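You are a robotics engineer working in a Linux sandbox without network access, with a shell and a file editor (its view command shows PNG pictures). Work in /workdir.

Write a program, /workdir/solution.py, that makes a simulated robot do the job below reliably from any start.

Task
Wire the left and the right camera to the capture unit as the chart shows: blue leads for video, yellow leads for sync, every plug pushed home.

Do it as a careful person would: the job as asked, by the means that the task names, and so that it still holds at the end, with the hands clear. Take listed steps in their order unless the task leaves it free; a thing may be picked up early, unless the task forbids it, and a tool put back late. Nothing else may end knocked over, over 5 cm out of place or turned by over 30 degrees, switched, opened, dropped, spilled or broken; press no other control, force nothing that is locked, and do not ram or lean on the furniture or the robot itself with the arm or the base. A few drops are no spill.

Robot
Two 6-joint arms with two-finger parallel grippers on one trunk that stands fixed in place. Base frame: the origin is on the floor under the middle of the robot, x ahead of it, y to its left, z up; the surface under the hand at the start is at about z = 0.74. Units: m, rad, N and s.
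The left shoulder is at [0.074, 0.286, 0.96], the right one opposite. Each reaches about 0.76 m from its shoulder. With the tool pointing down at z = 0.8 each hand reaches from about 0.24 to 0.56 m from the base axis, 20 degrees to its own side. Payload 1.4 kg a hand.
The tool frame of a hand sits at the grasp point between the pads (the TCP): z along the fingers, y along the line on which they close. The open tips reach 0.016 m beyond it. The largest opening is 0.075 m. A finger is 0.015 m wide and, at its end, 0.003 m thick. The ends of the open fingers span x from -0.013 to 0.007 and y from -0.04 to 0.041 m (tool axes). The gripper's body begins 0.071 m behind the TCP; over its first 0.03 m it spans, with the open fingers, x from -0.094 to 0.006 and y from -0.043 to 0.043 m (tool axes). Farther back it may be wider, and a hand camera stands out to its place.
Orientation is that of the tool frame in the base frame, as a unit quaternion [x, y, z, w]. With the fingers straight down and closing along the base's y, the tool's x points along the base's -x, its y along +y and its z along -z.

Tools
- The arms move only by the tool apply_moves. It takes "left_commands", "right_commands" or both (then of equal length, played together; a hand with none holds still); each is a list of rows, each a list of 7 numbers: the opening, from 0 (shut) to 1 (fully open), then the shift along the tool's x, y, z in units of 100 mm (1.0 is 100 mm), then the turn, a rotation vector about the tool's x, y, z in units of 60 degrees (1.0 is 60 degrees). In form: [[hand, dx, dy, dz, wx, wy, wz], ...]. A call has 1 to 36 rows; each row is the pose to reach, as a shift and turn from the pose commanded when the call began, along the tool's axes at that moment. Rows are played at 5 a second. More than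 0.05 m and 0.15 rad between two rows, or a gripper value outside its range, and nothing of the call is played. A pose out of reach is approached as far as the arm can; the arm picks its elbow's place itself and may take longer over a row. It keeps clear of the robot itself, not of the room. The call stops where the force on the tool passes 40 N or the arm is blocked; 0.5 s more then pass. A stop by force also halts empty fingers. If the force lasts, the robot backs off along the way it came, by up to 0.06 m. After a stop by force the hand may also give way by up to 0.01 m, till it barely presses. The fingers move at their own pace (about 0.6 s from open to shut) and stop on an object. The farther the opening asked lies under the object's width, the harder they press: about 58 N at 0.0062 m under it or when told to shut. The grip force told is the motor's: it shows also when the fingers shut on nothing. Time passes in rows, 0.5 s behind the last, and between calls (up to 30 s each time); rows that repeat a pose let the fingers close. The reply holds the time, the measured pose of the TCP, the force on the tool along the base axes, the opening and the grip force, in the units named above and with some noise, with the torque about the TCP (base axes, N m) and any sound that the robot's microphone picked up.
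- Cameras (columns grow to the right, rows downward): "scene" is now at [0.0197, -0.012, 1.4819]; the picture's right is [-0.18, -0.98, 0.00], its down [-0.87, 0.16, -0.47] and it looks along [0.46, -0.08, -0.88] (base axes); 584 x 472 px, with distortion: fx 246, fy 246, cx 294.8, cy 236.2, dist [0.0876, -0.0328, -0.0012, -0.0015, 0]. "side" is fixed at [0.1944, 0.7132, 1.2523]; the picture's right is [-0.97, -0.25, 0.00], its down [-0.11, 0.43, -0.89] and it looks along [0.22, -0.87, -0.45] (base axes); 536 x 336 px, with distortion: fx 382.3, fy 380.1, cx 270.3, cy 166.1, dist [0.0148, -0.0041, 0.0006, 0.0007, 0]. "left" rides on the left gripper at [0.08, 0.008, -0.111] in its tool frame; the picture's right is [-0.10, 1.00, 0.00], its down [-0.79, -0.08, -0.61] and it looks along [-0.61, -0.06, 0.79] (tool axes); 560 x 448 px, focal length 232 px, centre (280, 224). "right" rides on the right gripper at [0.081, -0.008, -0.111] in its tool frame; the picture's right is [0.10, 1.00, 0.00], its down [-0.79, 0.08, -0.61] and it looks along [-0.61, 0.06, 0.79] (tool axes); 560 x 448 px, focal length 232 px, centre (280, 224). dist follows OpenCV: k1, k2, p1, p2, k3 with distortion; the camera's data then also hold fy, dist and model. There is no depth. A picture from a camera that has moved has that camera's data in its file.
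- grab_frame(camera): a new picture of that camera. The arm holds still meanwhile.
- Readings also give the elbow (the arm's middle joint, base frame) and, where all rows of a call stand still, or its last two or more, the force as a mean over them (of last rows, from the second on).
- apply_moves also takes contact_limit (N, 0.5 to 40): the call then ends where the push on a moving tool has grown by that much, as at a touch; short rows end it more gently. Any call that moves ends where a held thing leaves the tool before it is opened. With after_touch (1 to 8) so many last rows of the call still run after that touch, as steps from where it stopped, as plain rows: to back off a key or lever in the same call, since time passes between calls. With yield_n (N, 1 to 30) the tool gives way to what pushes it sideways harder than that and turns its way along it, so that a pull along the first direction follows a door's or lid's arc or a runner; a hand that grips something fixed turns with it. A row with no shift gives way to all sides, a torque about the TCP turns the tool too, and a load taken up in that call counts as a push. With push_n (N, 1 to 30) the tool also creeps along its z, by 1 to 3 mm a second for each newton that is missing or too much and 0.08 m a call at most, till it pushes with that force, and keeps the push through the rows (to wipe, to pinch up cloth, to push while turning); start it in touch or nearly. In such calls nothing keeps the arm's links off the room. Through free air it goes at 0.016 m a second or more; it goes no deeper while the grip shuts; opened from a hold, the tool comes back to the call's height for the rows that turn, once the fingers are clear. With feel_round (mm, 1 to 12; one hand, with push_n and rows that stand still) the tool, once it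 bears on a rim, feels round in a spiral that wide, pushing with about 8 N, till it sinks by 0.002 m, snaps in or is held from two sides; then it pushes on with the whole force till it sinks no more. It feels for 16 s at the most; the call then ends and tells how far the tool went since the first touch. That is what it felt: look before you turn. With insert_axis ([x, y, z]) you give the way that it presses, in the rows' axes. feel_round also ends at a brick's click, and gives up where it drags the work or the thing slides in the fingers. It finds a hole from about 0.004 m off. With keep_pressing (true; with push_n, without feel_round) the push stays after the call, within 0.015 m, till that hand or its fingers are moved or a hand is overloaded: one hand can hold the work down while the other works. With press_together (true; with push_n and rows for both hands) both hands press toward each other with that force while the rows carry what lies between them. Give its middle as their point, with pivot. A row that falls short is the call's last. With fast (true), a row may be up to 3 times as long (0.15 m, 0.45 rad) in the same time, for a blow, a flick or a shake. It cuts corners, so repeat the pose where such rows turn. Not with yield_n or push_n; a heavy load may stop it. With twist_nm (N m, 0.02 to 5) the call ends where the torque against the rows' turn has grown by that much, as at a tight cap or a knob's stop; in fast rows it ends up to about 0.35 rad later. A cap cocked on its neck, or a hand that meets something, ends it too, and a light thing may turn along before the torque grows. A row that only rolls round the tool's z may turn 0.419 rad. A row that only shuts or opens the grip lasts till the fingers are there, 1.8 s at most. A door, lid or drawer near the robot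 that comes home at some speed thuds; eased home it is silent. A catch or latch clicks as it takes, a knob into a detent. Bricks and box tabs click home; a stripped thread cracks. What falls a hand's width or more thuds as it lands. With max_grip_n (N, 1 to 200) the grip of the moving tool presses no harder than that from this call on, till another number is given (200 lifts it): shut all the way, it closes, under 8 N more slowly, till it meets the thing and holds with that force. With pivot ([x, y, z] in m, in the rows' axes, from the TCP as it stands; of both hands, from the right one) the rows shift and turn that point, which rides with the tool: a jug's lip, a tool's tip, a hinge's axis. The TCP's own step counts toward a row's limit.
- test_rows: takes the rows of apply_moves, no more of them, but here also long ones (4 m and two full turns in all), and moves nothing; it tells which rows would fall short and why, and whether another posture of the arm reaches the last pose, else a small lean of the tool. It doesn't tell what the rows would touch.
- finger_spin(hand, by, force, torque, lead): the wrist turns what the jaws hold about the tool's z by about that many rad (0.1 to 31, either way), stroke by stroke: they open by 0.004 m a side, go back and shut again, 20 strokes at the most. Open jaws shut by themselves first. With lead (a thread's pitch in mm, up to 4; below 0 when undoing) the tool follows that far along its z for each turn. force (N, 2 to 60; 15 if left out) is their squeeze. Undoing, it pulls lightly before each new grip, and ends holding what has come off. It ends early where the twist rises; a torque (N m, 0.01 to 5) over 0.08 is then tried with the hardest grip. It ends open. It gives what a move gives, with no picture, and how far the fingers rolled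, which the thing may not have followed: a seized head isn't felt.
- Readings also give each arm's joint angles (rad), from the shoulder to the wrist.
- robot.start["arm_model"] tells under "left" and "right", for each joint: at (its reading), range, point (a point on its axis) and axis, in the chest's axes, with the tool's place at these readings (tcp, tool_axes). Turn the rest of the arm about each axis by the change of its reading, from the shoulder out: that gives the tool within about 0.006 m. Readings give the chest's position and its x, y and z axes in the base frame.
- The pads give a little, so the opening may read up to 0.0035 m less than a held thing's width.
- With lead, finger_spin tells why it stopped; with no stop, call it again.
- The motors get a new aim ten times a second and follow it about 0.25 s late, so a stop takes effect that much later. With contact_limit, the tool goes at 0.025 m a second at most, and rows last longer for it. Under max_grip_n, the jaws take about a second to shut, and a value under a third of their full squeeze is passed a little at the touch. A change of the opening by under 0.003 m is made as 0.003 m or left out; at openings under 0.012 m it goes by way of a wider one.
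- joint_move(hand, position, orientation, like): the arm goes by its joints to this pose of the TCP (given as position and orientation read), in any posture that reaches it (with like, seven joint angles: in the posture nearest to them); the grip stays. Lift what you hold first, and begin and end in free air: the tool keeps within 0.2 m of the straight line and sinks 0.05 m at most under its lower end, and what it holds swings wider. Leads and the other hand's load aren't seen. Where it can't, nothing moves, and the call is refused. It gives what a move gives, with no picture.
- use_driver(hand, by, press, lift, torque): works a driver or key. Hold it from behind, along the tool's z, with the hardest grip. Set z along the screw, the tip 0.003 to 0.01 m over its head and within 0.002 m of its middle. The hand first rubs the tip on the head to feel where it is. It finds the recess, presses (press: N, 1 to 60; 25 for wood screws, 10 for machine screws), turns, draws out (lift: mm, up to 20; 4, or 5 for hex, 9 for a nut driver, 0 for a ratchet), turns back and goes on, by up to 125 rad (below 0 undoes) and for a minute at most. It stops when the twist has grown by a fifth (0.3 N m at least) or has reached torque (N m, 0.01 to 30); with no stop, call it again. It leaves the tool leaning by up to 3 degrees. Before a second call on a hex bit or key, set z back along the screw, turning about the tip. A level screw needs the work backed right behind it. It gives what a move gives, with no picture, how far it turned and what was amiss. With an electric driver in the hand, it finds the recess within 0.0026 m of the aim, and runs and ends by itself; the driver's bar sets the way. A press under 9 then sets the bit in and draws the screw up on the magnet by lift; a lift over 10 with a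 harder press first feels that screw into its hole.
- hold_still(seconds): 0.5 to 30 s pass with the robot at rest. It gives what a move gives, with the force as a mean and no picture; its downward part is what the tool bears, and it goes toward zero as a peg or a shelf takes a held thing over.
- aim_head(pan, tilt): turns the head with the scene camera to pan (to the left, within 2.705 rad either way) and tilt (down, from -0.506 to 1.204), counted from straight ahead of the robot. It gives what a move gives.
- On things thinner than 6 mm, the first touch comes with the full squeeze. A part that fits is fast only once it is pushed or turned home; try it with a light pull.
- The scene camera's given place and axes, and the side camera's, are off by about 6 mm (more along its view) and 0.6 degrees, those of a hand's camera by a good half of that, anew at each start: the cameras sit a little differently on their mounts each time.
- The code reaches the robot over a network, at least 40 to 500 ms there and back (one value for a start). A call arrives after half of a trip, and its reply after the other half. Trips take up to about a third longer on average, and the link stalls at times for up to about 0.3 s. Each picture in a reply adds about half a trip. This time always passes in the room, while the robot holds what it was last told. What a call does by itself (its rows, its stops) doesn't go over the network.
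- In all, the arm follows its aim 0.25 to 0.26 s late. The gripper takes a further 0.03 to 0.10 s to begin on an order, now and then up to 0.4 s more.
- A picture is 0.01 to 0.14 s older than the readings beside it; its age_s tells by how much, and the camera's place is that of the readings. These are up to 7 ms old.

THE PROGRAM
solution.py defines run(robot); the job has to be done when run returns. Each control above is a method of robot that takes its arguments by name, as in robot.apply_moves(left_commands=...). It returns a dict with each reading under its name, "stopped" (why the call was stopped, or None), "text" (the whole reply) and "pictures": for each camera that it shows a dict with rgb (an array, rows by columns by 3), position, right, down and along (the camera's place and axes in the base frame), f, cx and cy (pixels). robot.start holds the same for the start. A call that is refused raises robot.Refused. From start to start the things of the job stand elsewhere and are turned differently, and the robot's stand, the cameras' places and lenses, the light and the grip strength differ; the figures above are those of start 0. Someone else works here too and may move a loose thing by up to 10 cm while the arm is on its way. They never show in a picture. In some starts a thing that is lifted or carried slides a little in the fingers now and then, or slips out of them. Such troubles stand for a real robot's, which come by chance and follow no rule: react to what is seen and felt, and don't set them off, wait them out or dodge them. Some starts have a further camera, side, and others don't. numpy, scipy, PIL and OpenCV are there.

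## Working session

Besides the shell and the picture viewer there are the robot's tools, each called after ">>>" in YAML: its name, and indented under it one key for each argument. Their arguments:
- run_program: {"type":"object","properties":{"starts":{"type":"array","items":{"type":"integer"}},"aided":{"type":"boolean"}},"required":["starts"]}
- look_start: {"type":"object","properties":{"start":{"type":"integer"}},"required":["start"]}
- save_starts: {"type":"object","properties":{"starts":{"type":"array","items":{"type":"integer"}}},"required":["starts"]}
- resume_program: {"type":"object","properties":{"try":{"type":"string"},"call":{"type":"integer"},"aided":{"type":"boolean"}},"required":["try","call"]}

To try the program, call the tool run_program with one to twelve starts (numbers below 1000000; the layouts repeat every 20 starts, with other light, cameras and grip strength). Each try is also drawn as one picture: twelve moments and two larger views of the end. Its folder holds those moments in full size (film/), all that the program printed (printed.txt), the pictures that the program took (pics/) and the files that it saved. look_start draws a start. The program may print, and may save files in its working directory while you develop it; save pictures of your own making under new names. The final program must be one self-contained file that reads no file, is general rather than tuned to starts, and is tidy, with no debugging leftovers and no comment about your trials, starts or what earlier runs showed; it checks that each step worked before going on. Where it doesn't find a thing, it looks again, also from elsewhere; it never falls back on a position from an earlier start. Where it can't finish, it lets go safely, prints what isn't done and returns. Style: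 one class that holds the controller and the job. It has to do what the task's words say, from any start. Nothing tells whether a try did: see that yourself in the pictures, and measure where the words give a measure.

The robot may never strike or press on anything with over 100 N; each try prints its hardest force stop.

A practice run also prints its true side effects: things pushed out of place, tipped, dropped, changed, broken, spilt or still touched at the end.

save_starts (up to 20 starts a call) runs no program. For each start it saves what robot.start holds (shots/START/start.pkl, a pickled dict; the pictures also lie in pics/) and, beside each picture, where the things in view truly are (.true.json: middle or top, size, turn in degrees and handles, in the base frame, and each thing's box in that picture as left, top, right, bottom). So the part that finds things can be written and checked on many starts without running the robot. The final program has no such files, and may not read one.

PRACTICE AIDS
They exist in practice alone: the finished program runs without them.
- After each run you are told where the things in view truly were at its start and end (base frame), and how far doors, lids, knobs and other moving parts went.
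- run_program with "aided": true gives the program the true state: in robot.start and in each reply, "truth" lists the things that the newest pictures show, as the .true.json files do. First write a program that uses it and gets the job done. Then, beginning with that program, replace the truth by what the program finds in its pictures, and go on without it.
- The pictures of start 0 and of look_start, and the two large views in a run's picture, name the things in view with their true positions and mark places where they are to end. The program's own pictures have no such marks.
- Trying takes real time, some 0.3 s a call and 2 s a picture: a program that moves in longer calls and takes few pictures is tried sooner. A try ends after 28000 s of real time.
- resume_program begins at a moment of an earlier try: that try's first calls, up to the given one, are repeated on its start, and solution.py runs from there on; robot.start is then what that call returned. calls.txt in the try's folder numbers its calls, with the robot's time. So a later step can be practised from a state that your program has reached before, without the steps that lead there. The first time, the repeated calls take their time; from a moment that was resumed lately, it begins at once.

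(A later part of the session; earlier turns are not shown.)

```bash
cd /workdir; cat src/p5_grips.py src/p6_motion.py
```

```text
# ---------------------------------------------------------------- grips
# A grip is taken on a spot: a level frame on the table under a plug or a cable, with x along the lead.
# Its style is the hand's turn from the spot, its lean forward and its tilt sideways, in degrees.

LEAN = 35                 # at this lean the fingers' front edge stands about upright
PLUG_IN_STYLES = list(product((0, 10, -10, 20, -20), [LEAN], (0, 18, -18)))
CARRY_STYLES = list(product((0, 180, 15, -15, 165, -165), (LEAN, 10), (0, 10, -10, 18, -18)))
HOVER = Z * 0.035
GRIPPED_WIDTH = {VIDEO: 0.0152, SYNC: 0.0124}
SOCKETS = [(device, hand, kind) for kind in (VIDEO, SYNC) for hand in HANDS for device in ("camera", "unit")]


def socket_name(socket):
    device, hand, kind = socket
    return f"the {hand} {KIND_NAME[kind]} socket of the {device}"


def partner(socket):
    """The socket that the chart joins to this one."""
    return ("unit" if socket[0] == "camera" else "camera", *socket[1:])


def plug_spot(plug):
    return level_pose([*carry(plug, -X * 0.015)[:2], TABLE], heading(plug))


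def cable_spot(path, index):
    along = path[index - 1] - path[index + 1]
    return level_pose([*path[index, :2], TABLE], np.arctan2(along[1], along[0]))


def grip_pose(spot, style=(0, LEAN, 0), opening=0.0):
    """The hand astride a spot, with its lower fingertip on the table."""
    turn, lean, tilt = np.radians(style)
    return (spot @ level_pose(Z * abs(np.sin(tilt)) * (opening / 2 + 0.003), turn) @ frame(0, rotation(X * tilt))
            @ hand_pose(-X * 0.006, 0, lean) @ frame(-FINGER_TIP))


USUAL_HOLD = inverse(grip_pose(plug_spot(np.eye(4)))) @ frame(Z * (TABLE + PLUG_HEIGHT))


def hand_points(opening):
    """Points on the outside of the fingers, the gripper's body and the camera, in the tool's frame."""
    fingers = [(x, side * (opening / 2 + np.interp(-z, -FINGER_BACK[:, 2], FINGER_BACK[:, 1])), z)
               for z in np.linspace(0.016, -0.062, 14) for side in (1, -1)
               for x in np.linspace(np.interp(-z, -FINGER_FRONT[:, 2], FINGER_FRONT[:, 0]), 0.006, 4)]
    body = [(x, y, -0.071) for x in np.linspace(-0.094, 0.006, 7) for y in np.linspace(-0.043, 0.043, 7)]
    return np.vstack([fingers, body, box_corners([[0.06, -0.028, -0.13], [0.10, 0.028, -0.095]])])


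def trunk_room(arm, q):
    """How far the hand is from the place where the robot stops it short of its own body."""
    outmost = np.vstack([box_corners([[-0.094, -0.043, -0.071], [0.006, 0.043, -0.071]]),
                         [[0.006, 0.018, 0.016], [0.006, -0.018, 0.016], arm.mount[:3, 3]]])
    return carry(forward(arm, q)[0], outmost)[:, 0].min() - 0.191


def lead_points(lead):
    """Rows of x, y and radius of discs that cover a lead as seen from above."""
    cable = np.vstack([lead.path, (lead.path[1:] + lead.path[:-1]) / 2])
    plugs = np.vstack([carry(end.pose, np.outer([-0.022, -0.014, -0.006, 0.005], X)) for end in lead.ends])
    return np.vstack([np.c_[cable[:, :2], np.full(len(cable), CABLE_RADIUS)],
                      np.c_[plugs[:, :2], np.full(len(plugs), 0.009)]])


def side_room(spot, clutter, back=0.014, front=0.010):
    """How far to either side of a spot the table is free of discs, from so far behind it to so far before it."""
    along, aside = ((clutter[:, :2] - spot[:2, 3]) @ spot[:2, :2]).T
    beyond = np.maximum(np.maximum(along - front, -back - along) - clutter[:, 2], 0)
    return np.min(np.abs(aside) - clutter[:, 2] + 5 * beyond, initial=1.0)


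def path_from(lead, end):
    return lead.path if end is lead.ends[0] else lead.path[::-1]


# ---------------------------------------------------------------- the job

TRAVEL_HEIGHT = TABLE + 0.135
ROW_UNITS = np.r_[[0.1] * 3, [np.pi / 3] * 3]
# Where a plug is aimed, across and up from the socket's middle, try after try.
SEARCH = np.array([(0, 0.5), (0, 0.5), (0, 0.5), (0, 2.3), (0, -1.3), (0, 0.5), (1.8, 0.5), (-1.8, 0.5)]) / 1000
# The pushes that drive a plug home: their force, and the height of its line above the socket.
PUSHES = [(20, -0.006), (24, -0.006), (29, -0.006), (29, -0.012), (35, -0.006), (35, 0.0)]
SURVEY_SHIFTS = np.array([(0, 0, 0), (0, 0.08, 0), (0.02, -0.05, 0.02)])
ROUNDS = 24


class Setback(Exception):
    """A step did not work; the job goes on from a fresh look."""


class Wiring:
    """The controller of both arms and the job that they do."""

    def __init__(self, robot):
        self.robot = robot
        self.arms = {hand: new_arm(robot.start, hand) for hand in HANDS}
        self.rig = None
        self.leads = []
        self.depths = {}          # for each socket with a plug in it, how far that is from home
        self.tried = []           # the grips taken since a plug last went home
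        self.grip = None          # the grip in use
        self.snapped = False

    # ------------------------------------------------------------ moving

    def note(self, reply):
        for hand, arm in self.arms.items():
            read = frame(reply[hand + "_position"], quaternion_axes(reply[hand + "_orientation"]))
            note_joints(arm, np.array(reply[hand + "_joint angles"])[MOVING_JOINTS], read)
            arm.width, arm.force = reply[hand + "_grip_width"], np.array(reply[hand + "_contact_force"])
        self.snapped |= "snap" in str(reply.get("heard"))
        return reply

    def anchor(self, arm):
        """Make the commanded pose known: it becomes the pose that the motors have."""
        aim = np.clip(arm.q, arm.limits[:, 0] + 0.01, arm.limits[:, 1] - 0.01)
        pose = forward(arm, aim)[0]
        turn = rotation_vector(pose[:3, :3] @ rotation(Y * np.pi))
        angle = np.linalg.norm(turn)
        (x, y, z), w = turn * np.sinc(angle / 2 / np.pi) / 2, np.cos(angle / 2)
        arm.aim = aim
        with suppress(self.robot.Refused):
            self.note(self.robot.joint_move(hand=arm.hand, position=pose[:3, 3].tolist(), orientation=[-z, w, x, -y],
                                            like=np.insert(aim, 2, 0.0).tolist()))

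    def play(self, arm, aims, pace=0.04):
        """Send the motors' aim through these joint angles; tells whether it got to the end."""
        path = [arm.aim]
        for aim in aims:
            aim = np.clip(aim, arm.limits[:, 0] + 0.002, arm.limits[:, 1] - 0.002)
            speeds = np.array([forward(arm, q)[1] @ (aim - path[-1]) for q in np.linspace(path[-1], aim, 5)])
            rows = max(np.linalg.norm(speeds[:, :3], axis=1).max() / pace,
                       np.linalg.norm(speeds[:, 3:], axis=1).max() / 0.135)
            path += list(np.linspace(path[-1], aim, int(rows) + 2)[1:])
        path = path[1:]
        while path:
            back = inverse(forward(arm, arm.aim)[0])
            steps = [untwist(back @ forward(arm, q)[0]) for q in path[:36]]
            count = next((i for i, step in enumerate(steps) if np.linalg.norm(step[3:]) > 1.6), len(steps))
            rows = [[arm.opening, *(step / ROW_UNITS).tolist()] for step in steps[:count]]
            reply = self.note(self.robot.apply_moves(**{arm.hand + "_commands": rows}))
            if reply["stopped"] or "out of reach" in reply["text"] or np.abs(arm.q - path[count - 1]).max() > 0.25:
                for each in self.arms.values():     # a stop resets the commands of both arms
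                    self.anchor(each)
                return False
            arm.aim, path = path[count - 1], path[count:]
        return True

    def aim_for(self, arm, q, way):
        """The aim that draws the links to q when they come there this way."""
        return q + np.where(way > 0, arm.trail[1] + BACKLASH, arm.trail[0] - BACKLASH)

    def joints_for(self, arm, pose, near=None):
        q = solve_joints(arm, pose, near)
        if joint_margin(arm, q) < 0:
            raise Setback(f"a pose is out of the {arm.hand} arm's reach")
        return q

    def follow(self, arm, path, pace=0.04, rest=3):
        """Draw the links through these joint angles; tells the way that each was last drawn."""
        aims, last, way = [arm.aim], arm.q - arm.slack, np.zeros(6)
        for q in path:
            moves = np.abs(q - last) > 0.0007
            way = np.where(moves, q - last, way)
            aims.append(np.where(moves, self.aim_for(arm, q, way), aims[-1]))
            last = np.where(moves, q, last)
        if self.play(arm, aims[1:] + aims[-1:] * rest, pace):
            return way
        if np.abs(arm.q - path[-1]).max() > 0.06:
            raise Setback(f"the {arm.hand} arm was stopped")
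        return np.zeros(6)

    def line(self, arm, pose, step=0.02):
        """Joint angles along the straight way from here to this pose."""
        start, path = true_tool(arm), [arm.q - arm.slack]
        gap = pose_gap(start, pose)
        count = max(np.linalg.norm(gap[:3]) / step, np.linalg.norm(gap[3:]) / 0.2)
        for part in np.linspace(0, 1, int(count) + 2)[1:]:
            between = frame(start[:3, 3] + part * gap[:3], rotation(part * gap[3:]) @ start[:3, :3])
            path.append(self.joints_for(arm, between, path[-1]))
        return path[1:]

    def glide(self, arm, pose):
        self.follow(arm, self.line(arm, pose), 0.025)

    def creep(self, arm, pose, step, learn=False):
        """One slow, even stroke: the sticky joints land better so than after small corrections."""
        before = arm.q
        way = self.follow(arm, self.line(arm, pose, step), 0.012)
        for row, sign in enumerate((-1, 1) if learn else ()):
            trail = sign * np.clip(sign * (arm.aim - arm.q), 0.1 * STICTION, STICTION + 0.015)
            drawn = (sign * way > 0) & (sign * (arm.q - before) > 0.008)
            arm.trail[row] += 0.5 * drawn * (trail - arm.trail[row])

    def travel(self, arm, pose):
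        """Go to a pose by way of a height that is clear of everything."""
        def raised(q):
            for height in TRAVEL_HEIGHT - np.array([0, 0.02, 0.04]):
                tool = shifted(true_tool(arm, q), X * max(0.0, -trunk_room(arm, q)))
                high = solve_joints(arm, shifted(tool, Z * max(0.0, height - tool[2, 3])), q)
                if joint_margin(arm, high) >= 0:
                    return high
            return q
        arm.trim = np.eye(4)
        goal = self.joints_for(arm, pose)
        up, over = raised(arm.q), raised(goal)
        self.follow(arm, [up, up, *map(raised, np.linspace(up, over, 4)[1:-1]), over, over, goal])

    def press(self, arm, goal, point, force):
        """Push for a moment toward a pose; each joint is aimed as far beyond it as its share of the force needs."""
        jacobian, tool = true_jacobian(arm), true_tool(arm)
        q = self.joints_for(arm, goal, arm.q)
        aim = self.aim_for(arm, q, np.linalg.solve(jacobian, np.r_[force, 0, 0, 0]))
        torques = jacobian.T @ np.r_[force, np.cross(point - tool[:3, 3], force)]
        self.play(arm, [aim + torques / STIFFNESS] * 3 + [aim] * 2, 0.045)

    def set_opening(self, arm, width):
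        arm.opening = float(np.clip(width / FULL_OPENING, 0, 1))
        if not self.play(arm, [arm.aim] * 3):
            self.play(arm, [arm.aim] * 3)

    def inner_first(self):
        return sorted(self.arms.values(), key=lambda arm: SIDE[arm.hand] * true_tool(arm)[1, 3])

    def park(self, arm):
        arm.opening = 1.0
        self.view_pose(arm, (0.27, 0.44, 0.97), 0, 30)

    # ------------------------------------------------------------ looking

    def look(self, arm):
        picture = self.robot.grab_frame(camera=arm.hand)["pictures"][arm.hand]
        view = new_view(picture, arm.gains)
        view.pose, view.hidden = true_camera(arm), grown(gripper_mask(view, arm.mount, arm.width), 4)
        view.colours = lead_colours(view)
        return view

    def measure_mount(self, arm, picture):
        """Find how the camera sits on the hand from the outline of the open fingers."""
        view = new_view(picture)
        fit = fit_outline(view, edges_outline(view, finger_edges(arm.width)), inverse(nominal_mount(arm.hand)),
                          spread(0.003, 0.35), [10, 8, 5, 3, 2, 2])
        if fit.share > 0.5:
            arm.mount = inverse(fit.pose)
        view.pose, view.hidden = true_camera(arm), grown(gripper_mask(view, arm.mount, arm.width), 8)
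        arm.gains = colour_gains(view)
        return fit.share > 0.5

    def search_rig(self, view):
        """Where the rig seems to stand in this picture, found without knowing it beforehand."""
        for roll, pitch in ((0, 0), (1, 0), (-1, 0), (0, 1), (0, -1), (1, 1), (1, -1), (-1, 1), (-1, -1)):
            fits = [(fit_rig(view, guess, spread(0.01, 4), [6, 5, 3, 2, 2]), guess)
                    for guess in rig_guesses(view, np.radians([5.0 * roll, 5.0 * pitch, 0]), 4)]
            fit, guess = max(fits, key=lambda pair: pair[0].hits)
            if fit.hits > 150 and fit.share > 0.65:
                return view.pose @ fit.pose @ inverse(view.pose) @ guess
        return None

    def sight_rig(self, arm, view, start=np.zeros(6)):
        """Correct the arm's model, and the picture's pose, by the rig as the picture shows it."""
        covariance = camera_covariance(arm)
        blur = view.f * np.sqrt(np.trace(covariance[:3, :3]) / 0.2 ** 2 + np.trace(covariance[3:, 3:]))
        fit = fit_rig(view, self.rig, 2 * covariance, [int(np.clip(2 * blur, 3, 6)), 3, 2, 2], start)
        if fit.share < 0.58:
            fit = max([fit] + [fit_rig(view, self.rig, 2 * covariance + spread(0.002, 1), [4, 3, 2, 2],
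                                       start + np.radians([0, 0, 0, *tilt, 0]))
                               for tilt in product((0, -1.5, 1.5), repeat=2)], key=lambda fit: fit.hits)
        if fit.hits < 25 or fit.share < 0.45:
            return False
        view.pose = view.pose @ inverse(fit.pose)
        calibrate(arm, view.pose, fit.information)
        return True

    def view_pose(self, arm, place, lean, yaw=0.0):
        """Go to a pose that is given for the left arm, and mirrored for the right."""
        self.travel(arm, hand_pose(np.multiply(place, [1, SIDE[arm.hand], 1]), np.radians(yaw) * SIDE[arm.hand],
                                   np.radians(lean)))

    def view_from(self, arm, place, lean, yaw=0.0):
        self.view_pose(arm, place, lean, yaw)
        return self.look(arm)

    def find_rig(self, arm):
        """Find the rig with this arm's camera and calibrate the arm on it."""
        for place, lean in (((0.42, 0.20, 0.98), 15), ((0.40, 0.16, 0.94), 30), ((0.36, 0.26, 1.02), 20)):
            view = self.view_from(arm, place, lean)
            seen = self.search_rig(view)
            if seen is not None:
                if self.rig is None:
                    self.rig = level_pose([*seen[:2, 3], TABLE], heading(seen))
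                if self.sight_rig(arm, view, untwist(inverse(view.pose) @ seen @ inverse(self.rig) @ view.pose)):
                    return
        raise Setback(f"the {arm.hand} camera does not find the capture unit")

    def get_ready(self):
        """Calibrate both arms."""
        for arm in self.arms.values():
            self.anchor(arm)
        for arm in self.inner_first():
            self.view_pose(arm, (0.30, 0.30, 0.99), 0)
        for arm in self.arms.values():
            self.find_rig(arm)
            self.sight_rig(arm, self.view_from(arm, (0.42, 0.20, 0.86), 35, -15))
            self.sight_rig(arm, self.view_from(arm, (0.36, 0.25, 0.88), 25, 45))
            self.view_pose(arm, (0.30, 0.30, 0.99), 0)

    def socket_pose(self, socket):
        return self.rig @ frame(socket_place(*socket))

    def plug_depth(self, views, socket):
        """How far the plug in a socket is from home, or None if there is none."""
        kind, mouth = socket[2], self.socket_pose(socket)
        if colour_evidence(views, kind)(carry(mouth, patch(-0.025, -0.013, 0, 0.004))).mean() < 0.6:
            return None
        fits = [fit_plug(view, kind, [mouth @ frame(-X * out)], [0.002, 0.0005, 0.0005], [1, 1, 1], [3, 2, 2])
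                for view in views for out in (0, 0.005, 0.010)]
        return -(inverse(mouth) @ max(fits, key=lambda fit: fit.hits).pose)[0, 3]

    def survey(self, shift):
        """Look the table over from four places, and find the leads and what is in the sockets."""
        views = []
        for arm in self.inner_first():
            arm.opening = 1.0
            for place, lean in (((0.42, 0.20, 0.98), 15), ((0.30, 0.24, 0.99), 0)):
                views.append(self.view_from(arm, place + shift, lean))
                self.sight_rig(arm, views[-1])
        self.depths = {socket: depth for socket in SOCKETS if (depth := self.plug_depth(views, socket)) is not None}
        for view in views:
            for box in RIG_BOXES:
                mask = np.zeros_like(view.hidden)
                fill_hull(mask, pixels(view, carry(self.rig, box_corners(box))))
                view.hidden |= grown(mask, 2)
        tints = table_map(views, 0.005)
        self.leads = [lead for kind in (VIDEO, SYNC) for lead in find_leads(
            views, tints[kind], kind, {socket: self.socket_pose(socket) for socket in self.depths if socket[2] == kind})]
```

```bash
cd /workdir; cat src/p7_handling.py
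```

```text
    # ------------------------------------------------------------ taking and leaving the leads

    def hover(self, grip):
        """Bring the hand over its grip, with the other arm out of the way, and look."""
        for arm in self.arms.values():
            if arm is not grip.arm:
                self.park(arm)
        self.grip, grip.arm.opening = grip, grip.opening / FULL_OPENING
        self.travel(grip.arm, shifted(grip.pose, HOVER + Z * 0.01))
        self.creep(grip.arm, shifted(grip.pose, Z * 0.022), 0.004, learn=True)
        return self.look(grip.arm)

    def touch_down(self, arm, pose):
        """Lower the fingertips till something stops them; tells how far above the pose that was."""
        for depth in (0.003, 0.006, 0.009):
            self.creep(arm, shifted(pose, -Z * depth), 0.003)
            low = (carry(true_tool(arm), FINGER_TIP) - carry(pose, FINGER_TIP))[2]
            self.trace('touch', depth, pose_gap(pose, true_tool(arm)), arm.force / 1000)
            if low + depth > 0.0025 or arm.force[2] > 9:
                break
        if arm.force[2] > 9:
            self.play(arm, [(arm.q + arm.aim) / 2])
        arm.trim = arm.trim @ inverse(true_camera(arm)) @ shifted(true_camera(arm), -Z * min(low, 0.004))
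        return low

    def land_on_plug(self, grip):
        """Set the open fingers down astride a plug on the table; gives the plug's pose."""
        arm, kind, view = grip.arm, grip.kind, self.hover(grip)
        fit = fit_plug(view, kind, around(grip.end.pose, 0.008, 0.006), [0.005, 0.005, 0.001], [2, 2, 6], [8, 5, 3, 2])
        self.trace('hover', fit.hits, fit.share, untwist(inverse(grip.end.pose) @ fit.pose))
        if fit.hits < 25 or fit.share < 0.5:
            raise Setback(f"a {KIND_NAME[kind]} plug is no longer where it was seen")
        plug, bias = fit.pose, np.zeros(3)
        for _ in range(3):
            pose = grip_pose(plug_spot(plug), grip.style, grip.opening)
            grip.pose = pose if self.reaches(arm, pose, -0.003) else frame(pose[:3, 3], grip.pose[:3, :3])
            low = self.touch_down(arm, shifted(grip.pose, bias))
            # The table's true height tells where along the line of sight the plug lies.
            sight, rise = plug[:3, 3] - view.pose[:3, 3], min(low, 0.004)
            plug = shifted(plug, sight * (TABLE + PLUG_HEIGHT + rise - plug[2, 3]) / sight[2] - Z * rise)
            view = self.look(arm)
            fit = fit_plug(view, kind, around(plug, 0.004, 0.004), [0.003, 0.003, 0.0007], [2, 2, 4], [6, 4, 3, 2])
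            plug = fit.pose
            miss = pose_gap(grip_pose(plug_spot(plug), grip.style, grip.opening), true_tool(arm))[:3] * [1, 1, 0]
            along, aside, _ = miss @ plug[:3, :3]
            self.trace('down', fit.hits, fit.share, fit.step, np.array([along, aside, low]))
            if fit.hits < 15 or fit.share < 0.4:
                raise Setback(f"a {KIND_NAME[kind]} plug is not between the fingers")
            if abs(aside) < 0.0055 and (-0.005 < along < 0.0035 and low < 0.0055 if grip.direct
                                        else abs(along) < 0.007 and low < 0.009):
                return plug
            bias -= 0.5 * miss
            self.glide(arm, shifted(grip.pose, HOVER))
        raise Setback("the fingers do not land beside the plug")

    def grasp_plug(self, grip):
        """Take hold of a plug on the table; gives its pose in the tool's frame."""
        arm, plug = grip.arm, self.land_on_plug(grip)
        plug = inverse(true_tool(arm)) @ plug
        for _ in range(3):
            self.set_opening(arm, 0)
            self.trace('shut', arm.width)
            spare = arm.width - GRIPPED_WIDTH[grip.kind]
            if (-0.0012 if grip.direct else -0.004) < spare < 0.0012:
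                along = plug[:3, 0] * [1, 0, 1] / np.linalg.norm(plug[[0, 2], 0])
                return frame(carry(plug, -X * 0.019) * [1, 0, 1] + 0.019 * along,
                             np.column_stack([along, Y, np.cross(along, Y)]))
            if grip.kind == VIDEO and -0.003 < spare < 0:       # let drop, it is turned back by its cable's twist
                grip.found_rolled = True
                self.glide(arm, shifted(true_tool(arm), Z * 0.02))
                self.set_opening(arm, grip.opening)
                raise Setback("a video plug lies on its side")
            self.set_opening(arm, grip.opening)
            if spare > 0 and not grip.direct:       # another cable is caught too: grip above it
                self.creep(arm, shifted(true_tool(arm), Z * 0.005), 0.002)
        raise Setback("the fingers did not close on the plug as they should")

    def grasp_cable(self, grip):
        kind, view = grip.kind, self.hover(grip)
        asides = np.arange(-0.008, 0.0081, 0.001)
        stripe = patch(-0.012, 0.012, 0, 0.002) + Z * CABLE_RADIUS
        uv = pixels(view, carry(grip.spot, stripe + np.outer(asides, Y)[:, None]))
        seen = in_sight(view, uv)
        cover = (sample(view.colours[kind], uv) * seen).sum(1) / np.maximum(seen.sum(1), 15)
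        self.trace('cable', cover.max(), asides[cover.argmax()])
        if cover.max() < 0.5:
            raise Setback(f"a {KIND_NAME[kind]} cable is no longer where it was seen")
        grip.pose = shifted(grip.pose, grip.spot[:3, 1] * asides[cover > 0.9 * cover.max()].mean())
        if self.touch_down(grip.arm, grip.pose) > 0.007:
            raise Setback("the fingers came down on something")
        self.set_opening(grip.arm, 0)
        self.trace('shut', grip.arm.width)
        if not 0.0015 < grip.arm.width < 0.0065:
            raise Setback("the fingers did not close on the cable")

    def release(self, arm, opening):
        """Open the fingers where they are, and rise."""
        self.play(arm, [arm.q])
        self.set_opening(arm, opening)
        self.glide(arm, shifted(true_tool(arm), Z * 0.04))

    def shift(self, grip, goal):
        """Carry a plug or a cable low over the table to this pose of the hand, and leave it there."""
        arm = grip.arm
        if grip.index:
            self.grasp_cable(grip)
        else:
            self.grasp_plug(grip)
        goal = shifted(goal, Z * np.clip(pose_gap(grip.pose, true_tool(arm))[2], 0, 0.008))
        self.glide(arm, shifted(grip.pose, Z * 0.022))
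        self.glide(arm, shifted(goal, Z * 0.022))
        self.creep(arm, shifted(goal, Z * 0.001), 0.006)
        self.release(arm, grip.opening)

    def let_go(self):
        """After a setback: lay what is held back on the table, and bring the hand up."""
        grip, self.grip = self.grip, None
        if grip is None:
            return
        arm = grip.arm
        with suppress(Setback):
            if arm.opening == 0 and arm.width > 0.0015 and true_tool(arm)[2, 3] > grip.pose[2, 3] + 0.012:
                self.travel(arm, shifted(grip.pose, HOVER))
                self.creep(arm, shifted(grip.pose, Z * 0.003), 0.006)
        with suppress(Setback):
            self.release(arm, grip.opening)

    # ------------------------------------------------------------ plugging in

    def hand_at(self, socket, depth, aside=(0, 0)):
        """The hand's pose that has the held plug's tip so deep in a socket."""
        return self.socket_pose(socket) @ frame([depth - NOSE_LENGTH, *aside]) @ inverse(self.grip.held)

    def tip_depth(self, socket):
        return carry(inverse(self.socket_pose(socket)) @ true_tool(self.grip.arm) @ self.grip.held, X * NOSE_LENGTH)[0]

    def push(self, socket, depth, force, height=0.0):
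        mouth = self.socket_pose(socket)
        self.press(self.grip.arm, self.hand_at(socket, depth), mouth[:3, 3] + Z * height, force * mouth[:3, 0])
        self.trace('push', force, untwist(inverse(mouth) @ true_tool(self.grip.arm) @ self.grip.held @ frame(X * NOSE_LENGTH)), self.snapped)

    def sight_sockets(self):
        """With a plug in the hand: check that it is still there, and take the hand's place from the rig."""
        arm = self.grip.arm
        view = self.look(arm)
        if abs(arm.width - GRIPPED_WIDTH[self.grip.kind]) > 0.002:
            raise Setback("the plug has slipped from the fingers")
        if not self.sight_rig(arm, view):
            raise Setback("the sockets are not in sight")
        return view

    def sight_plug(self, socket, doubt=0.0002):
        """See how the plug sits in the fingers; doubt is how unsure that is along the plug."""
        arm, view = self.grip.arm, self.sight_sockets()
        view.hidden[:] = 0
        guesses = [true_tool(arm) @ self.grip.held @ twist([-0.012, 0, up, 0, pitch, 0]) @ frame(X * 0.012)
                   for up, pitch in product((0, -0.004, 0.004), (0, -0.2, 0.2, -0.45, 0.45))]
        fit = fit_plug(view, self.grip.kind, guesses, [doubt, 0.0005, 0.0015], [1, 4, 1], [5, 3, 2, 2])
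        self.grip.held = inverse(true_tool(arm)) @ fit.pose
        slid = untwist(inverse(USUAL_HOLD) @ self.grip.held)
        room = self.hand_room(self.hand_at(socket, NOSE_LENGTH), arm.width)
        self.trace('held', fit.hits, fit.share, fit.step, slid, np.array([room]))
        if fit.hits < 18 or slid[0] > 0.014 or abs(slid[4]) > 0.3 or room < 0.001:
            raise Setback("the plug has slid in the fingers")

    def feel_face(self, socket):
        """Touch the face above the socket with the plug's tip: that tells how far from the camera the plug is."""
        arm = self.grip.arm
        self.sight_plug(socket, 0.001)
        for depth in (0.008, 0.016):
            self.creep(arm, self.hand_at(socket, depth, (0, 0.013)), 0.004)
            self.trace('feel', depth, np.array([self.tip_depth(socket)]), arm.force / 1000)
            if self.tip_depth(socket) < depth - 0.004:
                view = self.sight_sockets()
                plug = true_tool(arm) @ self.grip.held
                sight = plug[:3, 3] - view.pose[:3, 3]
                self.trace('face', np.array([self.tip_depth(socket)]))
                plug = shifted(plug, -sight * self.tip_depth(socket) / (sight @ self.rig[:3, 0]))
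                self.grip.held = inverse(true_tool(arm)) @ plug
                return

    def enter(self, socket, aside):
        """One stroke at a socket; tells whether the tip has gone in."""
        arm = self.grip.arm
        self.glide(arm, self.hand_at(socket, -0.03, aside))
        self.creep(arm, self.hand_at(socket, -0.012, aside), 0.004, learn=True)
        self.sight_plug(socket)
        self.snapped = False
        self.creep(arm, self.hand_at(socket, 0.004, aside), 0.002)
        self.trace('stroke', aside, untwist(inverse(self.socket_pose(socket)) @ true_tool(arm) @ self.grip.held @ frame(X * NOSE_LENGTH)))
        self.push(socket, 0.008, 8, -0.003)
        return self.tip_depth(socket) > 0.0022

    def pull_out(self, socket):
        for force in (8, 14, 20, 26):
            self.push(socket, 0.003, -force, 0.006)
            if self.tip_depth(socket) < 0.002:
                return
        self.release(self.grip.arm, self.grip.opening)
        raise Setback(f"a plug sticks in {socket_name(socket)}")

    def plug_in(self, grip, socket):
        """Take a plug from the table, find its socket's opening and push the plug till it snaps home."""
        arm = grip.arm
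        grip.held = self.grasp_plug(grip)
        self.travel(arm, self.hand_at(socket, -0.04, (0, 0.013)))
        try:
            for attempt, aside in enumerate(SEARCH):
                if attempt in (0, 2, 5):
                    if attempt:
                        self.glide(arm, self.hand_at(socket, -0.03, (0, 0.013)))
                    self.feel_face(socket)
                if self.enter(socket, aside):
                    for force, height in PUSHES:
                        self.push(socket, NOSE_LENGTH, force, height)
                        if self.snapped:
                            self.tried = []
                            return self.release(arm, 0.027)
                    self.pull_out(socket)
            raise Setback(f"the plug does not go into {socket_name(socket)}")
        except Setback:
            if arm.opening == 0:
                self.glide(arm, shifted(true_tool(arm), -0.03 * self.rig[:3, 0]))
            raise

    def unplug(self, socket):
        """Draw a plug out of its socket and lay it on the table before it."""
        arm, mouth = self.arms_for(socket)[0], self.socket_pose(socket)
        pose = mouth @ frame(-X * self.depths[socket]) @ inverse(USUAL_HOLD)
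        grip = Record(arm=arm, kind=socket[2], pose=pose, opening=0.027, held=USUAL_HOLD)
        self.sight_rig(arm, self.hover(grip))
        self.creep(arm, pose, 0.003)
        self.set_opening(arm, 0)
        if abs(arm.width - GRIPPED_WIDTH[socket[2]]) > 0.002:
            raise Setback(f"the fingers did not close on the plug in {socket_name(socket)}")
        self.pull_out(socket)
        self.glide(arm, self.hand_at(socket, -0.04))
        grip.pose = grip_pose(plug_spot(mouth @ frame(-X * 0.07)))
        self.glide(arm, shifted(grip.pose, HOVER))
        self.creep(arm, shifted(grip.pose, Z * 0.002), 0.006)
        self.release(arm, grip.opening)
```

```bash
cd /workdir; cat src/p8_plan.py src/p9_run.py dev/hooks.py dev/x_job.py dev/x_resume.py dev/x_roll.py
```

```text
    # ------------------------------------------------------------ choosing what to do

    def reaches(self, arm, pose, spare=0.0):
        q = solve_joints(arm, pose)
        return joint_margin(arm, q) > 0.05 + 10 * spare and trunk_room(arm, q) > spare

    def arms_for(self, socket):
        """The arms that can bring a plug to this socket, the one on its side first."""
        mouth = self.socket_pose(socket)
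        return [arm for arm in sorted(self.arms.values(), key=lambda arm: -SIDE[arm.hand] * mouth[1, 3]) if all(
            self.reaches(arm, mouth @ frame(X * depth) @ inverse(USUAL_HOLD), 0.005) for depth in (-0.06, 0.005))]

    def hand_room(self, pose, opening):
        """How far the hand is from the rig and from the plugs in it, at this pose and above it."""
        points = carry(inverse(self.rig) @ pose, hand_points(opening))[:, None]
        boxes = np.array(RIG_BOXES + [socket_place(*socket) + [[-0.045, -0.008, 0], [0, 0.008, 0.007]]
                                      for socket in self.depths])
        outside = np.maximum(np.maximum(boxes[:, 0] - Z - points, points - boxes[:, 1]), 0)
        return np.linalg.norm(outside, axis=2).min()

    def fits(self, arm, pose, opening, spare=0.0):
        """Whether the hand can come down to this pose."""
        return (self.hand_room(pose, opening) > 0.006 + spare
                and all(self.reaches(arm, shifted(pose, up), spare) for up in (0, HOVER + Z * 0.01)))

    def clutter(self, lead):
        return np.vstack([np.zeros((0, 3))] + [lead_points(other) for other in self.leads if other is not lead])

    def wishes(self, lead):
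        """The loose plugs of a lead, each with a cost and a socket that it may go to."""
        loose = sorted((end for end in lead.ends if not end.socket), key=lambda end: end.pose[1, 3])
        for end in lead.ends:
            if end.socket:
                return [(-0.7, other, partner(end.socket)) for other in loose if partner(end.socket) not in self.depths]
        # The leads nearest to the rig go first, since the loops of the wired ones cover that place.
        # Going to the unit first gathers a lead's slack into a bow, which may leave the table's near edge.
        middle, wishes = carry(inverse(self.rig), lead.path).mean(0), []
        bowing = np.interp(lead.path[:, 0].min(), [0.24, 0.33], [2.5, 0.7])
        for hand in HANDS:
            if all(socket[1:] != (hand, lead.kind) for socket in self.depths):
                inner, outer = loose[::SIDE[hand]]
                cost = -8 * middle[0] - 2 * SIDE[hand] * middle[1]
                wishes += [(cost, outer, ("camera", hand, lead.kind)), (cost + bowing, inner, ("unit", hand, lead.kind))]
        return wishes

    def grips(self, lead, end, socket):
        """All grips that bring a plug nearer to its socket, each with a cost; they may yet be out of reach.

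        A direct grip plugs it in. The others, on the plug or so many strides along its cable, move it on the table.
        """
        path, clutter, plugging = path_from(lead, end), self.clutter(lead), self.arms_for(socket)
        unsure = sum(other[2] == lead.kind for other in self.depths) in (1, 2) and np.interp(lead.lead_by, [0, 10], [1.5, 0])
        sorts = [(False, index, CARRY_STYLES, 1.0 + 0.01 * index + 0.3 * (index > 7) + 40 * (path[index, 2] - TABLE))
                 for index in range(3, len(path) - 12, 2)]
        if end.doubt is not None:
            sorts += [(True, 0, PLUG_IN_STYLES, unsure), (False, 0, CARRY_STYLES, 0.7)]
        for direct, index, styles, cost in sorts:
            spot = cable_spot(path, index) if index else plug_spot(end.pose)
            width = 2 * CABLE_RADIUS if index else GRIPPED_WIDTH[lead.kind]
            gap = side_room(spot, clutter) - width / 2
            if gap < 0.0075 and (direct or index):
                continue
            cost += np.interp(gap, [-0.003, 0, 0.007, 0.011, 0.015], [0.9, 0.45, 0.3, 0.1, 0])
            alike = [other for other in self.tried if (other.direct, other.index > 0) == (direct, index > 0)]
            near = [other for other in alike if np.linalg.norm(other.spot[:3, 3] - spot[:3, 3]) < 0.015]
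            cost += 0.15 * sum(other.socket == socket for other in alike) + 0.2 * len(near)
            rolled_at = [other.style[2] for other in alike if other.socket == socket and other.found_rolled]
            for style, arm in product(styles, plugging if direct else self.arms.values()):
                turn, lean, tilt = style
                if direct and tilt and not rolled_at:
                    continue
                slant = abs(np.sin(np.radians(turn)))
                opening = width + 0.014 * slant + 2 * np.clip(gap - 0.007 - 0.007 * slant, 0.004, 0.005 if tilt and not direct else 0.008)
                yield Record(
                    lead=lead, kind=lead.kind, end=end, socket=socket, direct=direct, index=index, spot=spot, arm=arm, style=style,
                    opening=opening, found_rolled=False,
                    cost=cost + 0.5 * rolled_at.count(tilt) + 0.5 * slant + 0.05 * (abs(turn) > 90) + 0.05 * (lean != LEAN)
                    + (0.03 if index else 0.012) * abs(tilt) + 0.6 * max(0, -SIDE[arm.hand] * spot[1, 3])
                    + 0.15 * sum((other.style, other.arm.hand) == (style, arm.hand) for other in near))

    def slack_left(self, lead, end, index, place):
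        """How much cable is left over if this point of it is brought to a place."""
        path = path_from(lead, end)
        if not any(other.socket for other in lead.ends):
            return 1.0
        return (len(path) - 6 - index) * STRIDE - np.linalg.norm(place[:2] - path[-6, :2])

    def better_spots(self, lead, end, socket):
        """Free spots nearby at which a plug would be easy to take for its socket, the best first."""
        spot, clutter, arms = plug_spot(end.pose), self.clutter(lead), self.arms_for(socket)
        trunk, steps, ranked = path_from(lead, end)[22], np.arange(-0.2, 0.21, 0.02), []
        for x, y, turn in product(steps, steps, np.radians(np.arange(-75, 76, 15))):
            goal = spot @ level_pose((x, y, 0), turn)
            chord, effort = goal[:2, 3] - trunk[:2], np.linalg.norm([x, y, 0.08 * turn]) + max(-x, 0)
            if (effort > 0.03 and chord @ goal[:2, 0] > 0.75 * np.linalg.norm(chord) and abs(goal[1, 3]) < 0.45
                    and 0.26 < goal[0, 3] < self.rig[0, 3] - 0.06 and self.slack_left(lead, end, 0, goal[:3, 3]) > 0.02):
                room = side_room(goal, clutter, 0.03, 0.025)
                if room > 0.018:
                    ranked.append((effort - 5 * min(room, 0.04), goal))
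        goals = (goal for _, goal in sorted(ranked, key=lambda pair: pair[0])[:600]
                 if any(self.fits(arm, grip_pose(goal), 0.03, 0.008) for arm in arms))
        return list(islice(goals, 60))

    def pulls(self, grip):
        """Shifts of a grip on the cable that would draw its plug into the open, the best first."""
        path, clutter, ranked = path_from(grip.lead, grip.end), self.clutter(grip.lead), []
        for count, angle in product((7, 10, 13, 16, 20, 25), np.radians([0, 30, -30, 60, -60, 85, -85])):
            way = -(grip.spot @ level_pose(0, angle))[:3, 0] * STRIDE
            track = np.vstack([path[:grip.index], path[grip.index] + np.outer(np.arange(count + 2), way)])
            plug, place = cable_spot(track, count) @ frame(X * (BODY_LENGTH - 0.015)), track[grip.index + count]
            room = min(side_room(plug, clutter) - 0.015, self.hand_room(grip_pose(plug), 0.03), 0.02)
            if room > 0 and place[0] > 0.25 and self.slack_left(grip.lead, grip.end, grip.index, place) > 0.02:
                ranked.append((0.0005 * count - room - 0.1 * min(self.rig[0, 3] - place[0], 0.12)
                               - 0.3 * min(plug[0, 3], 0.28), count * way))
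        return [shift for _, shift in sorted(ranked, key=lambda pair: pair[0])]

    def faults(self):
        """The sockets whose plug is not home, or whose lead runs to a wrong socket."""
        faults = [socket for socket, depth in self.depths.items() if depth > 0.0022]
        for lead in self.leads:
            sockets = sorted((end.socket for end in lead.ends if end.socket), reverse=True)
            if sockets and partner(sockets[0]) not in sockets and (sockets[1:] or partner(sockets[0]) in self.depths):
                faults.append(sockets[0])
        return faults

    def advance(self):
        """Do the most promising thing: put a fault right, put a plug in, or move one to where that can be done."""
        for socket in self.faults():
            if self.arms_for(socket):
                self.trace('UNPLUG', socket)
                return self.unplug(socket)
        spots, options = {}, [(cost + grip.cost, grip) for lead in self.leads for cost, end, socket in self.wishes(lead)
                              for grip in self.grips(lead, end, socket)]
        for cost, grip in sorted(options, key=lambda option: option[0]):
            grip.pose = grip_pose(grip.spot, grip.style, grip.opening)
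            if not self.fits(grip.arm, grip.pose, grip.opening):
                continue
            if grip.direct:
                self.tried.append(grip)
                self.trace('PLUG IN', round(cost, 2), grip.socket, grip.arm.hand, grip.style, grip.opening, grip.end.pose[:3, 3], np.degrees(heading(grip.end.pose)).round())
                return self.plug_in(grip, grip.socket)
            if grip.index > 7:
                goals = [shifted(grip.pose, shift) for shift in self.pulls(grip)]
            else:
                wish = (id(grip.end), grip.socket)
                if wish not in spots:
                    spots[wish] = self.better_spots(grip.lead, grip.end, grip.socket)
                goals = [spot @ inverse(plug_spot(grip.end.pose)) @ grip.pose for spot in spots[wish]]
            for goal in goals:
                if self.fits(grip.arm, goal, grip.opening, 0.003):
                    self.tried.append(grip)
                    self.trace('SHIFT', round(cost, 2), grip.socket, grip.arm.hand, grip.index, grip.style, grip.opening, grip.end.pose[:3, 3], np.degrees(heading(grip.end.pose)).round(), pose_gap(grip.pose, goal))
                    return self.shift(grip, goal)
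        raise Setback("no plug can be taken as the leads lie")

    def trace(self, *a):
        pass

    def work(self):
        self.note(self.robot.start)
        for arm in self.arms.values():
            self.measure_mount(arm, self.robot.start["pictures"][arm.hand])
        ready, setbacks = False, 0
        for _ in range(ROUNDS):
            try:
                if not ready:
                    self.get_ready()
                    ready = True
                self.survey(SURVEY_SHIFTS[setbacks % len(SURVEY_SHIFTS)])
                if len(self.depths) == len(SOCKETS) and not self.faults():
                    break
                self.advance()
                self.grip, setbacks = None, 0
            except Setback as setback:
                print("Setback:", setback)
                self.trace('SETBACK', setback)
                setbacks += self.grip is None
                self.let_go()
        for arm in self.inner_first():
            with suppress(Setback):
                self.park(arm)
        for socket in SOCKETS:
            if socket not in self.depths or socket in self.faults():
                print("Not done:", socket_name(socket), "is not wired as the chart shows")


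def run(robot):
    Wiring(robot).work()


import pickle, time
np.set_printoptions(precision=4, suppress=True, linewidth=200)


class Logged:
    def __init__(s, robot):
        s.r, s.start, s.Refused, s.log = robot, robot.start, robot.Refused, []

    def __getattr__(s, name):
        def call(**kw):
            try:
                reply = getattr(s.r, name)(**kw)
            except s.r.Refused as e:
                s.log.append((name, kw, {'refused': str(e)}))
                raise
            keep = dict(reply)
            if keep.get('pictures'):
                keep['pictures'] = {k: {**p, 'rgb': cv2.imencode('.png', np.asarray(p['rgb']))[1]} for k, p in keep['pictures'].items()}
            s.log.append((name, kw, keep))
            return reply
        return call

    def save(s):
        pickle.dump((dict(s.start), s.log), open('log.pkl', 'wb'))


def draw_survey(w, tints, name):
    im = np.ascontiguousarray(np.clip(np.dstack([tints[VIDEO] * 255, tints[SYNC] * 220 + tints[VIDEO] * 110, tints[SYNC] * 255]) * 0.7, 0, 255).astype(np.uint8))
    mp = lambda p: tuple(((p[:2] - MAP_CORNER) / MAP_STEP).round().astype(int)[::-1].tolist())
    for b in RIG_BOXES:
        cv2.polylines(im, [cv2.convexHull(np.array([mp(p) for p in carry(w.rig, box_corners(b))]))], True, (255, 255, 255), 1)
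    for i, L in enumerate(w.leads):
        col = [(0, 0, 255), (0, 255, 0), (255, 0, 255), (255, 255, 255)][i]
        cv2.polylines(im, [np.array([mp(p) for p in L.path])], False, col, 1)
        for e in L.ends:
            P = e.pose
            cv2.arrowedLine(im, mp(P[:3, 3] - P[:3, 0] * .028), mp(P[:3, 3] + P[:3, 0] * .013), col if e.doubt is not None else (128, 128, 128), 1, tipLength=.3)
    cv2.imwrite(name, im[::-1, ::-1][20:265, 40:580])


_table_map = table_map
def table_map(views, height):
    out = _table_map(views, height)
    if len(views) > 1:
        Dev.tints, Dev.views = out, views
    return out


class Dev(Wiring):
    n = 0

    def trace(self, *a):
        print(len(self.robot.log), *[(x * 1000).round(1) if isinstance(x, np.ndarray) else round(x, 4) if isinstance(x, float) else x for x in a], file=self.out, flush=True)

    def look(self, arm):
        v = Wiring.look(self, arm); v.call = len(self.robot.log) - 1
        return v

    def survey(self, shift):
        Wiring.survey(self, shift)
        self.states.append(dict(call=len(self.robot.log), rig=self.rig, seated=set(self.depths), depths=dict(self.depths), leads=self.leads, tried=[Record(**{**vars(g), 'arm': Record(hand=g.arm.hand), 'lead': None}) for g in self.tried], arms=copy.deepcopy(self.arms),
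                                views=[(v.call, v.pose, np.packbits(v.hidden > 0)) for v in Dev.views]))
        draw_survey(self, Dev.tints, 'map%02d.png' % self.n)
        self.trace('SURVEY', self.n, ' | '.join('%d c%.0f by%.0f %s' % (L.kind, L.cost - sum(e.doubt for e in L.ends if e.socket), L.lead_by, ''.join('S' if e.socket else 'H' if e.doubt is None else 'p' for e in L.ends)) for L in self.leads), np.array(list(self.depths.values())))
        self.n += 1


import copy


def run(robot):
    robot = Logged(robot)
    w = Dev(robot); w.out = open('trace.txt', 'w'); w.states = []
    try:
        w.work()
    finally:
        robot.save(); w.out.close(); pickle.dump(w.states, open('states.pkl', 'wb'))
        print('seated', len(w.depths), 'surveys', w.n)


def run(robot):
    d, k, rounds = RESUME
    robot = Logged(robot)
    S = pickle.load(open('/workdir/runs/%s/states.pkl' % d, 'rb'))[k]
    keep, robot.start = robot.start, pickle.load(open('/workdir/runs/%s/log.pkl' % d, 'rb'))[0]
    w = Dev(robot); robot.start = keep
    w.out = open('trace.txt', 'w'); w.states = []
    w.rig, w.arms, w.depths, w.leads = S['rig'], S['arms'], S['depths'], S['leads']
    setbacks = 0
    try:
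        for _ in range(rounds):
            try:
                w.survey(SURVEY_SHIFTS[setbacks % 3])
                if len(w.depths) == 8 and not w.faults(): break
                w.advance(); w.grip, setbacks = None, 0
            except Setback as e:
                print('Setback', e); w.trace('SETBACK', e); setbacks += w.grip is None; w.let_go()
    finally:
        robot.save(); w.out.close(); pickle.dump(w.states, open('states.pkl', 'wb'))


import copy
def run(robot):
    robot = Logged(robot)
    w = Dev(robot) if 'arm_model' in robot.start else None
    S = pickle.load(open('/workdir/runs/015_start19/states.pkl', 'rb'))[3]
    if w is None:
        st = pickle.load(open('/workdir/runs/015_start19/log.pkl', 'rb'))[0]
        keep, robot.start = robot.start, st
        w = Dev(robot); robot.start = keep
    w.out = open('trace.txt', 'w'); w.states = []
    w.rig, w.arms, w.depths, w.leads = S['rig'], S['arms'], S['depths'], S['leads']
    arm = w.arms['left']
    def truth(tag):
        r = robot.grab_frame(camera='left')
        T = [t for t in r['truth'] if t['name'] == 'video plug' and 0 < t['centre'][1] < 0.26 and t['centre'][0] > 0.27]
        print(tag, len(robot.log), [(t['centre'], t['yaw'], t['tilt'], t['foot_top_z']) for t in T])
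    def take():
        lead, end = next((L, e) for L in w.leads for e in L.ends if L.kind == VIDEO and not e.socket and e.pose[0, 3] > 0.27 and 0.0 < e.pose[1, 3] < 0.26)
        g = Record(lead=lead, kind=VIDEO, end=end, direct=False, index=0, spot=plug_spot(end.pose), arm=arm, style=(0, 35, 0), opening=0.031, socket=None)
        g.pose = grip_pose(g.spot, g.style, g.opening)
        p = w.land_on_plug(g); w.set_opening(arm, 0); return g, p
    try:
        w.leads = S['leads']
        g, plug = take()
        for goal in ((0.32, 0.16, 65), (0.31, 0.06, 45)):
            p = grip_pose(level_pose((goal[0], goal[1], TABLE), np.radians(goal[2])))
            print('width', arm.width, w.reaches(arm, p))
            w.glide(arm, shifted(true_tool(arm), Z * 0.022)); w.glide(arm, shifted(p, Z * 0.018)); truth('carried')
            w.set_opening(arm, 0.031); truth('opened'); w.glide(arm, shifted(p, Z * 0.05)); truth('up')
            w.survey(SURVEY_SHIFTS[0]); g, plug = take()
        print('width', arm.width)
    finally:
        robot.save(); w.out.close(); pickle.dump(w.states, open('states.pkl', 'wb'))
```

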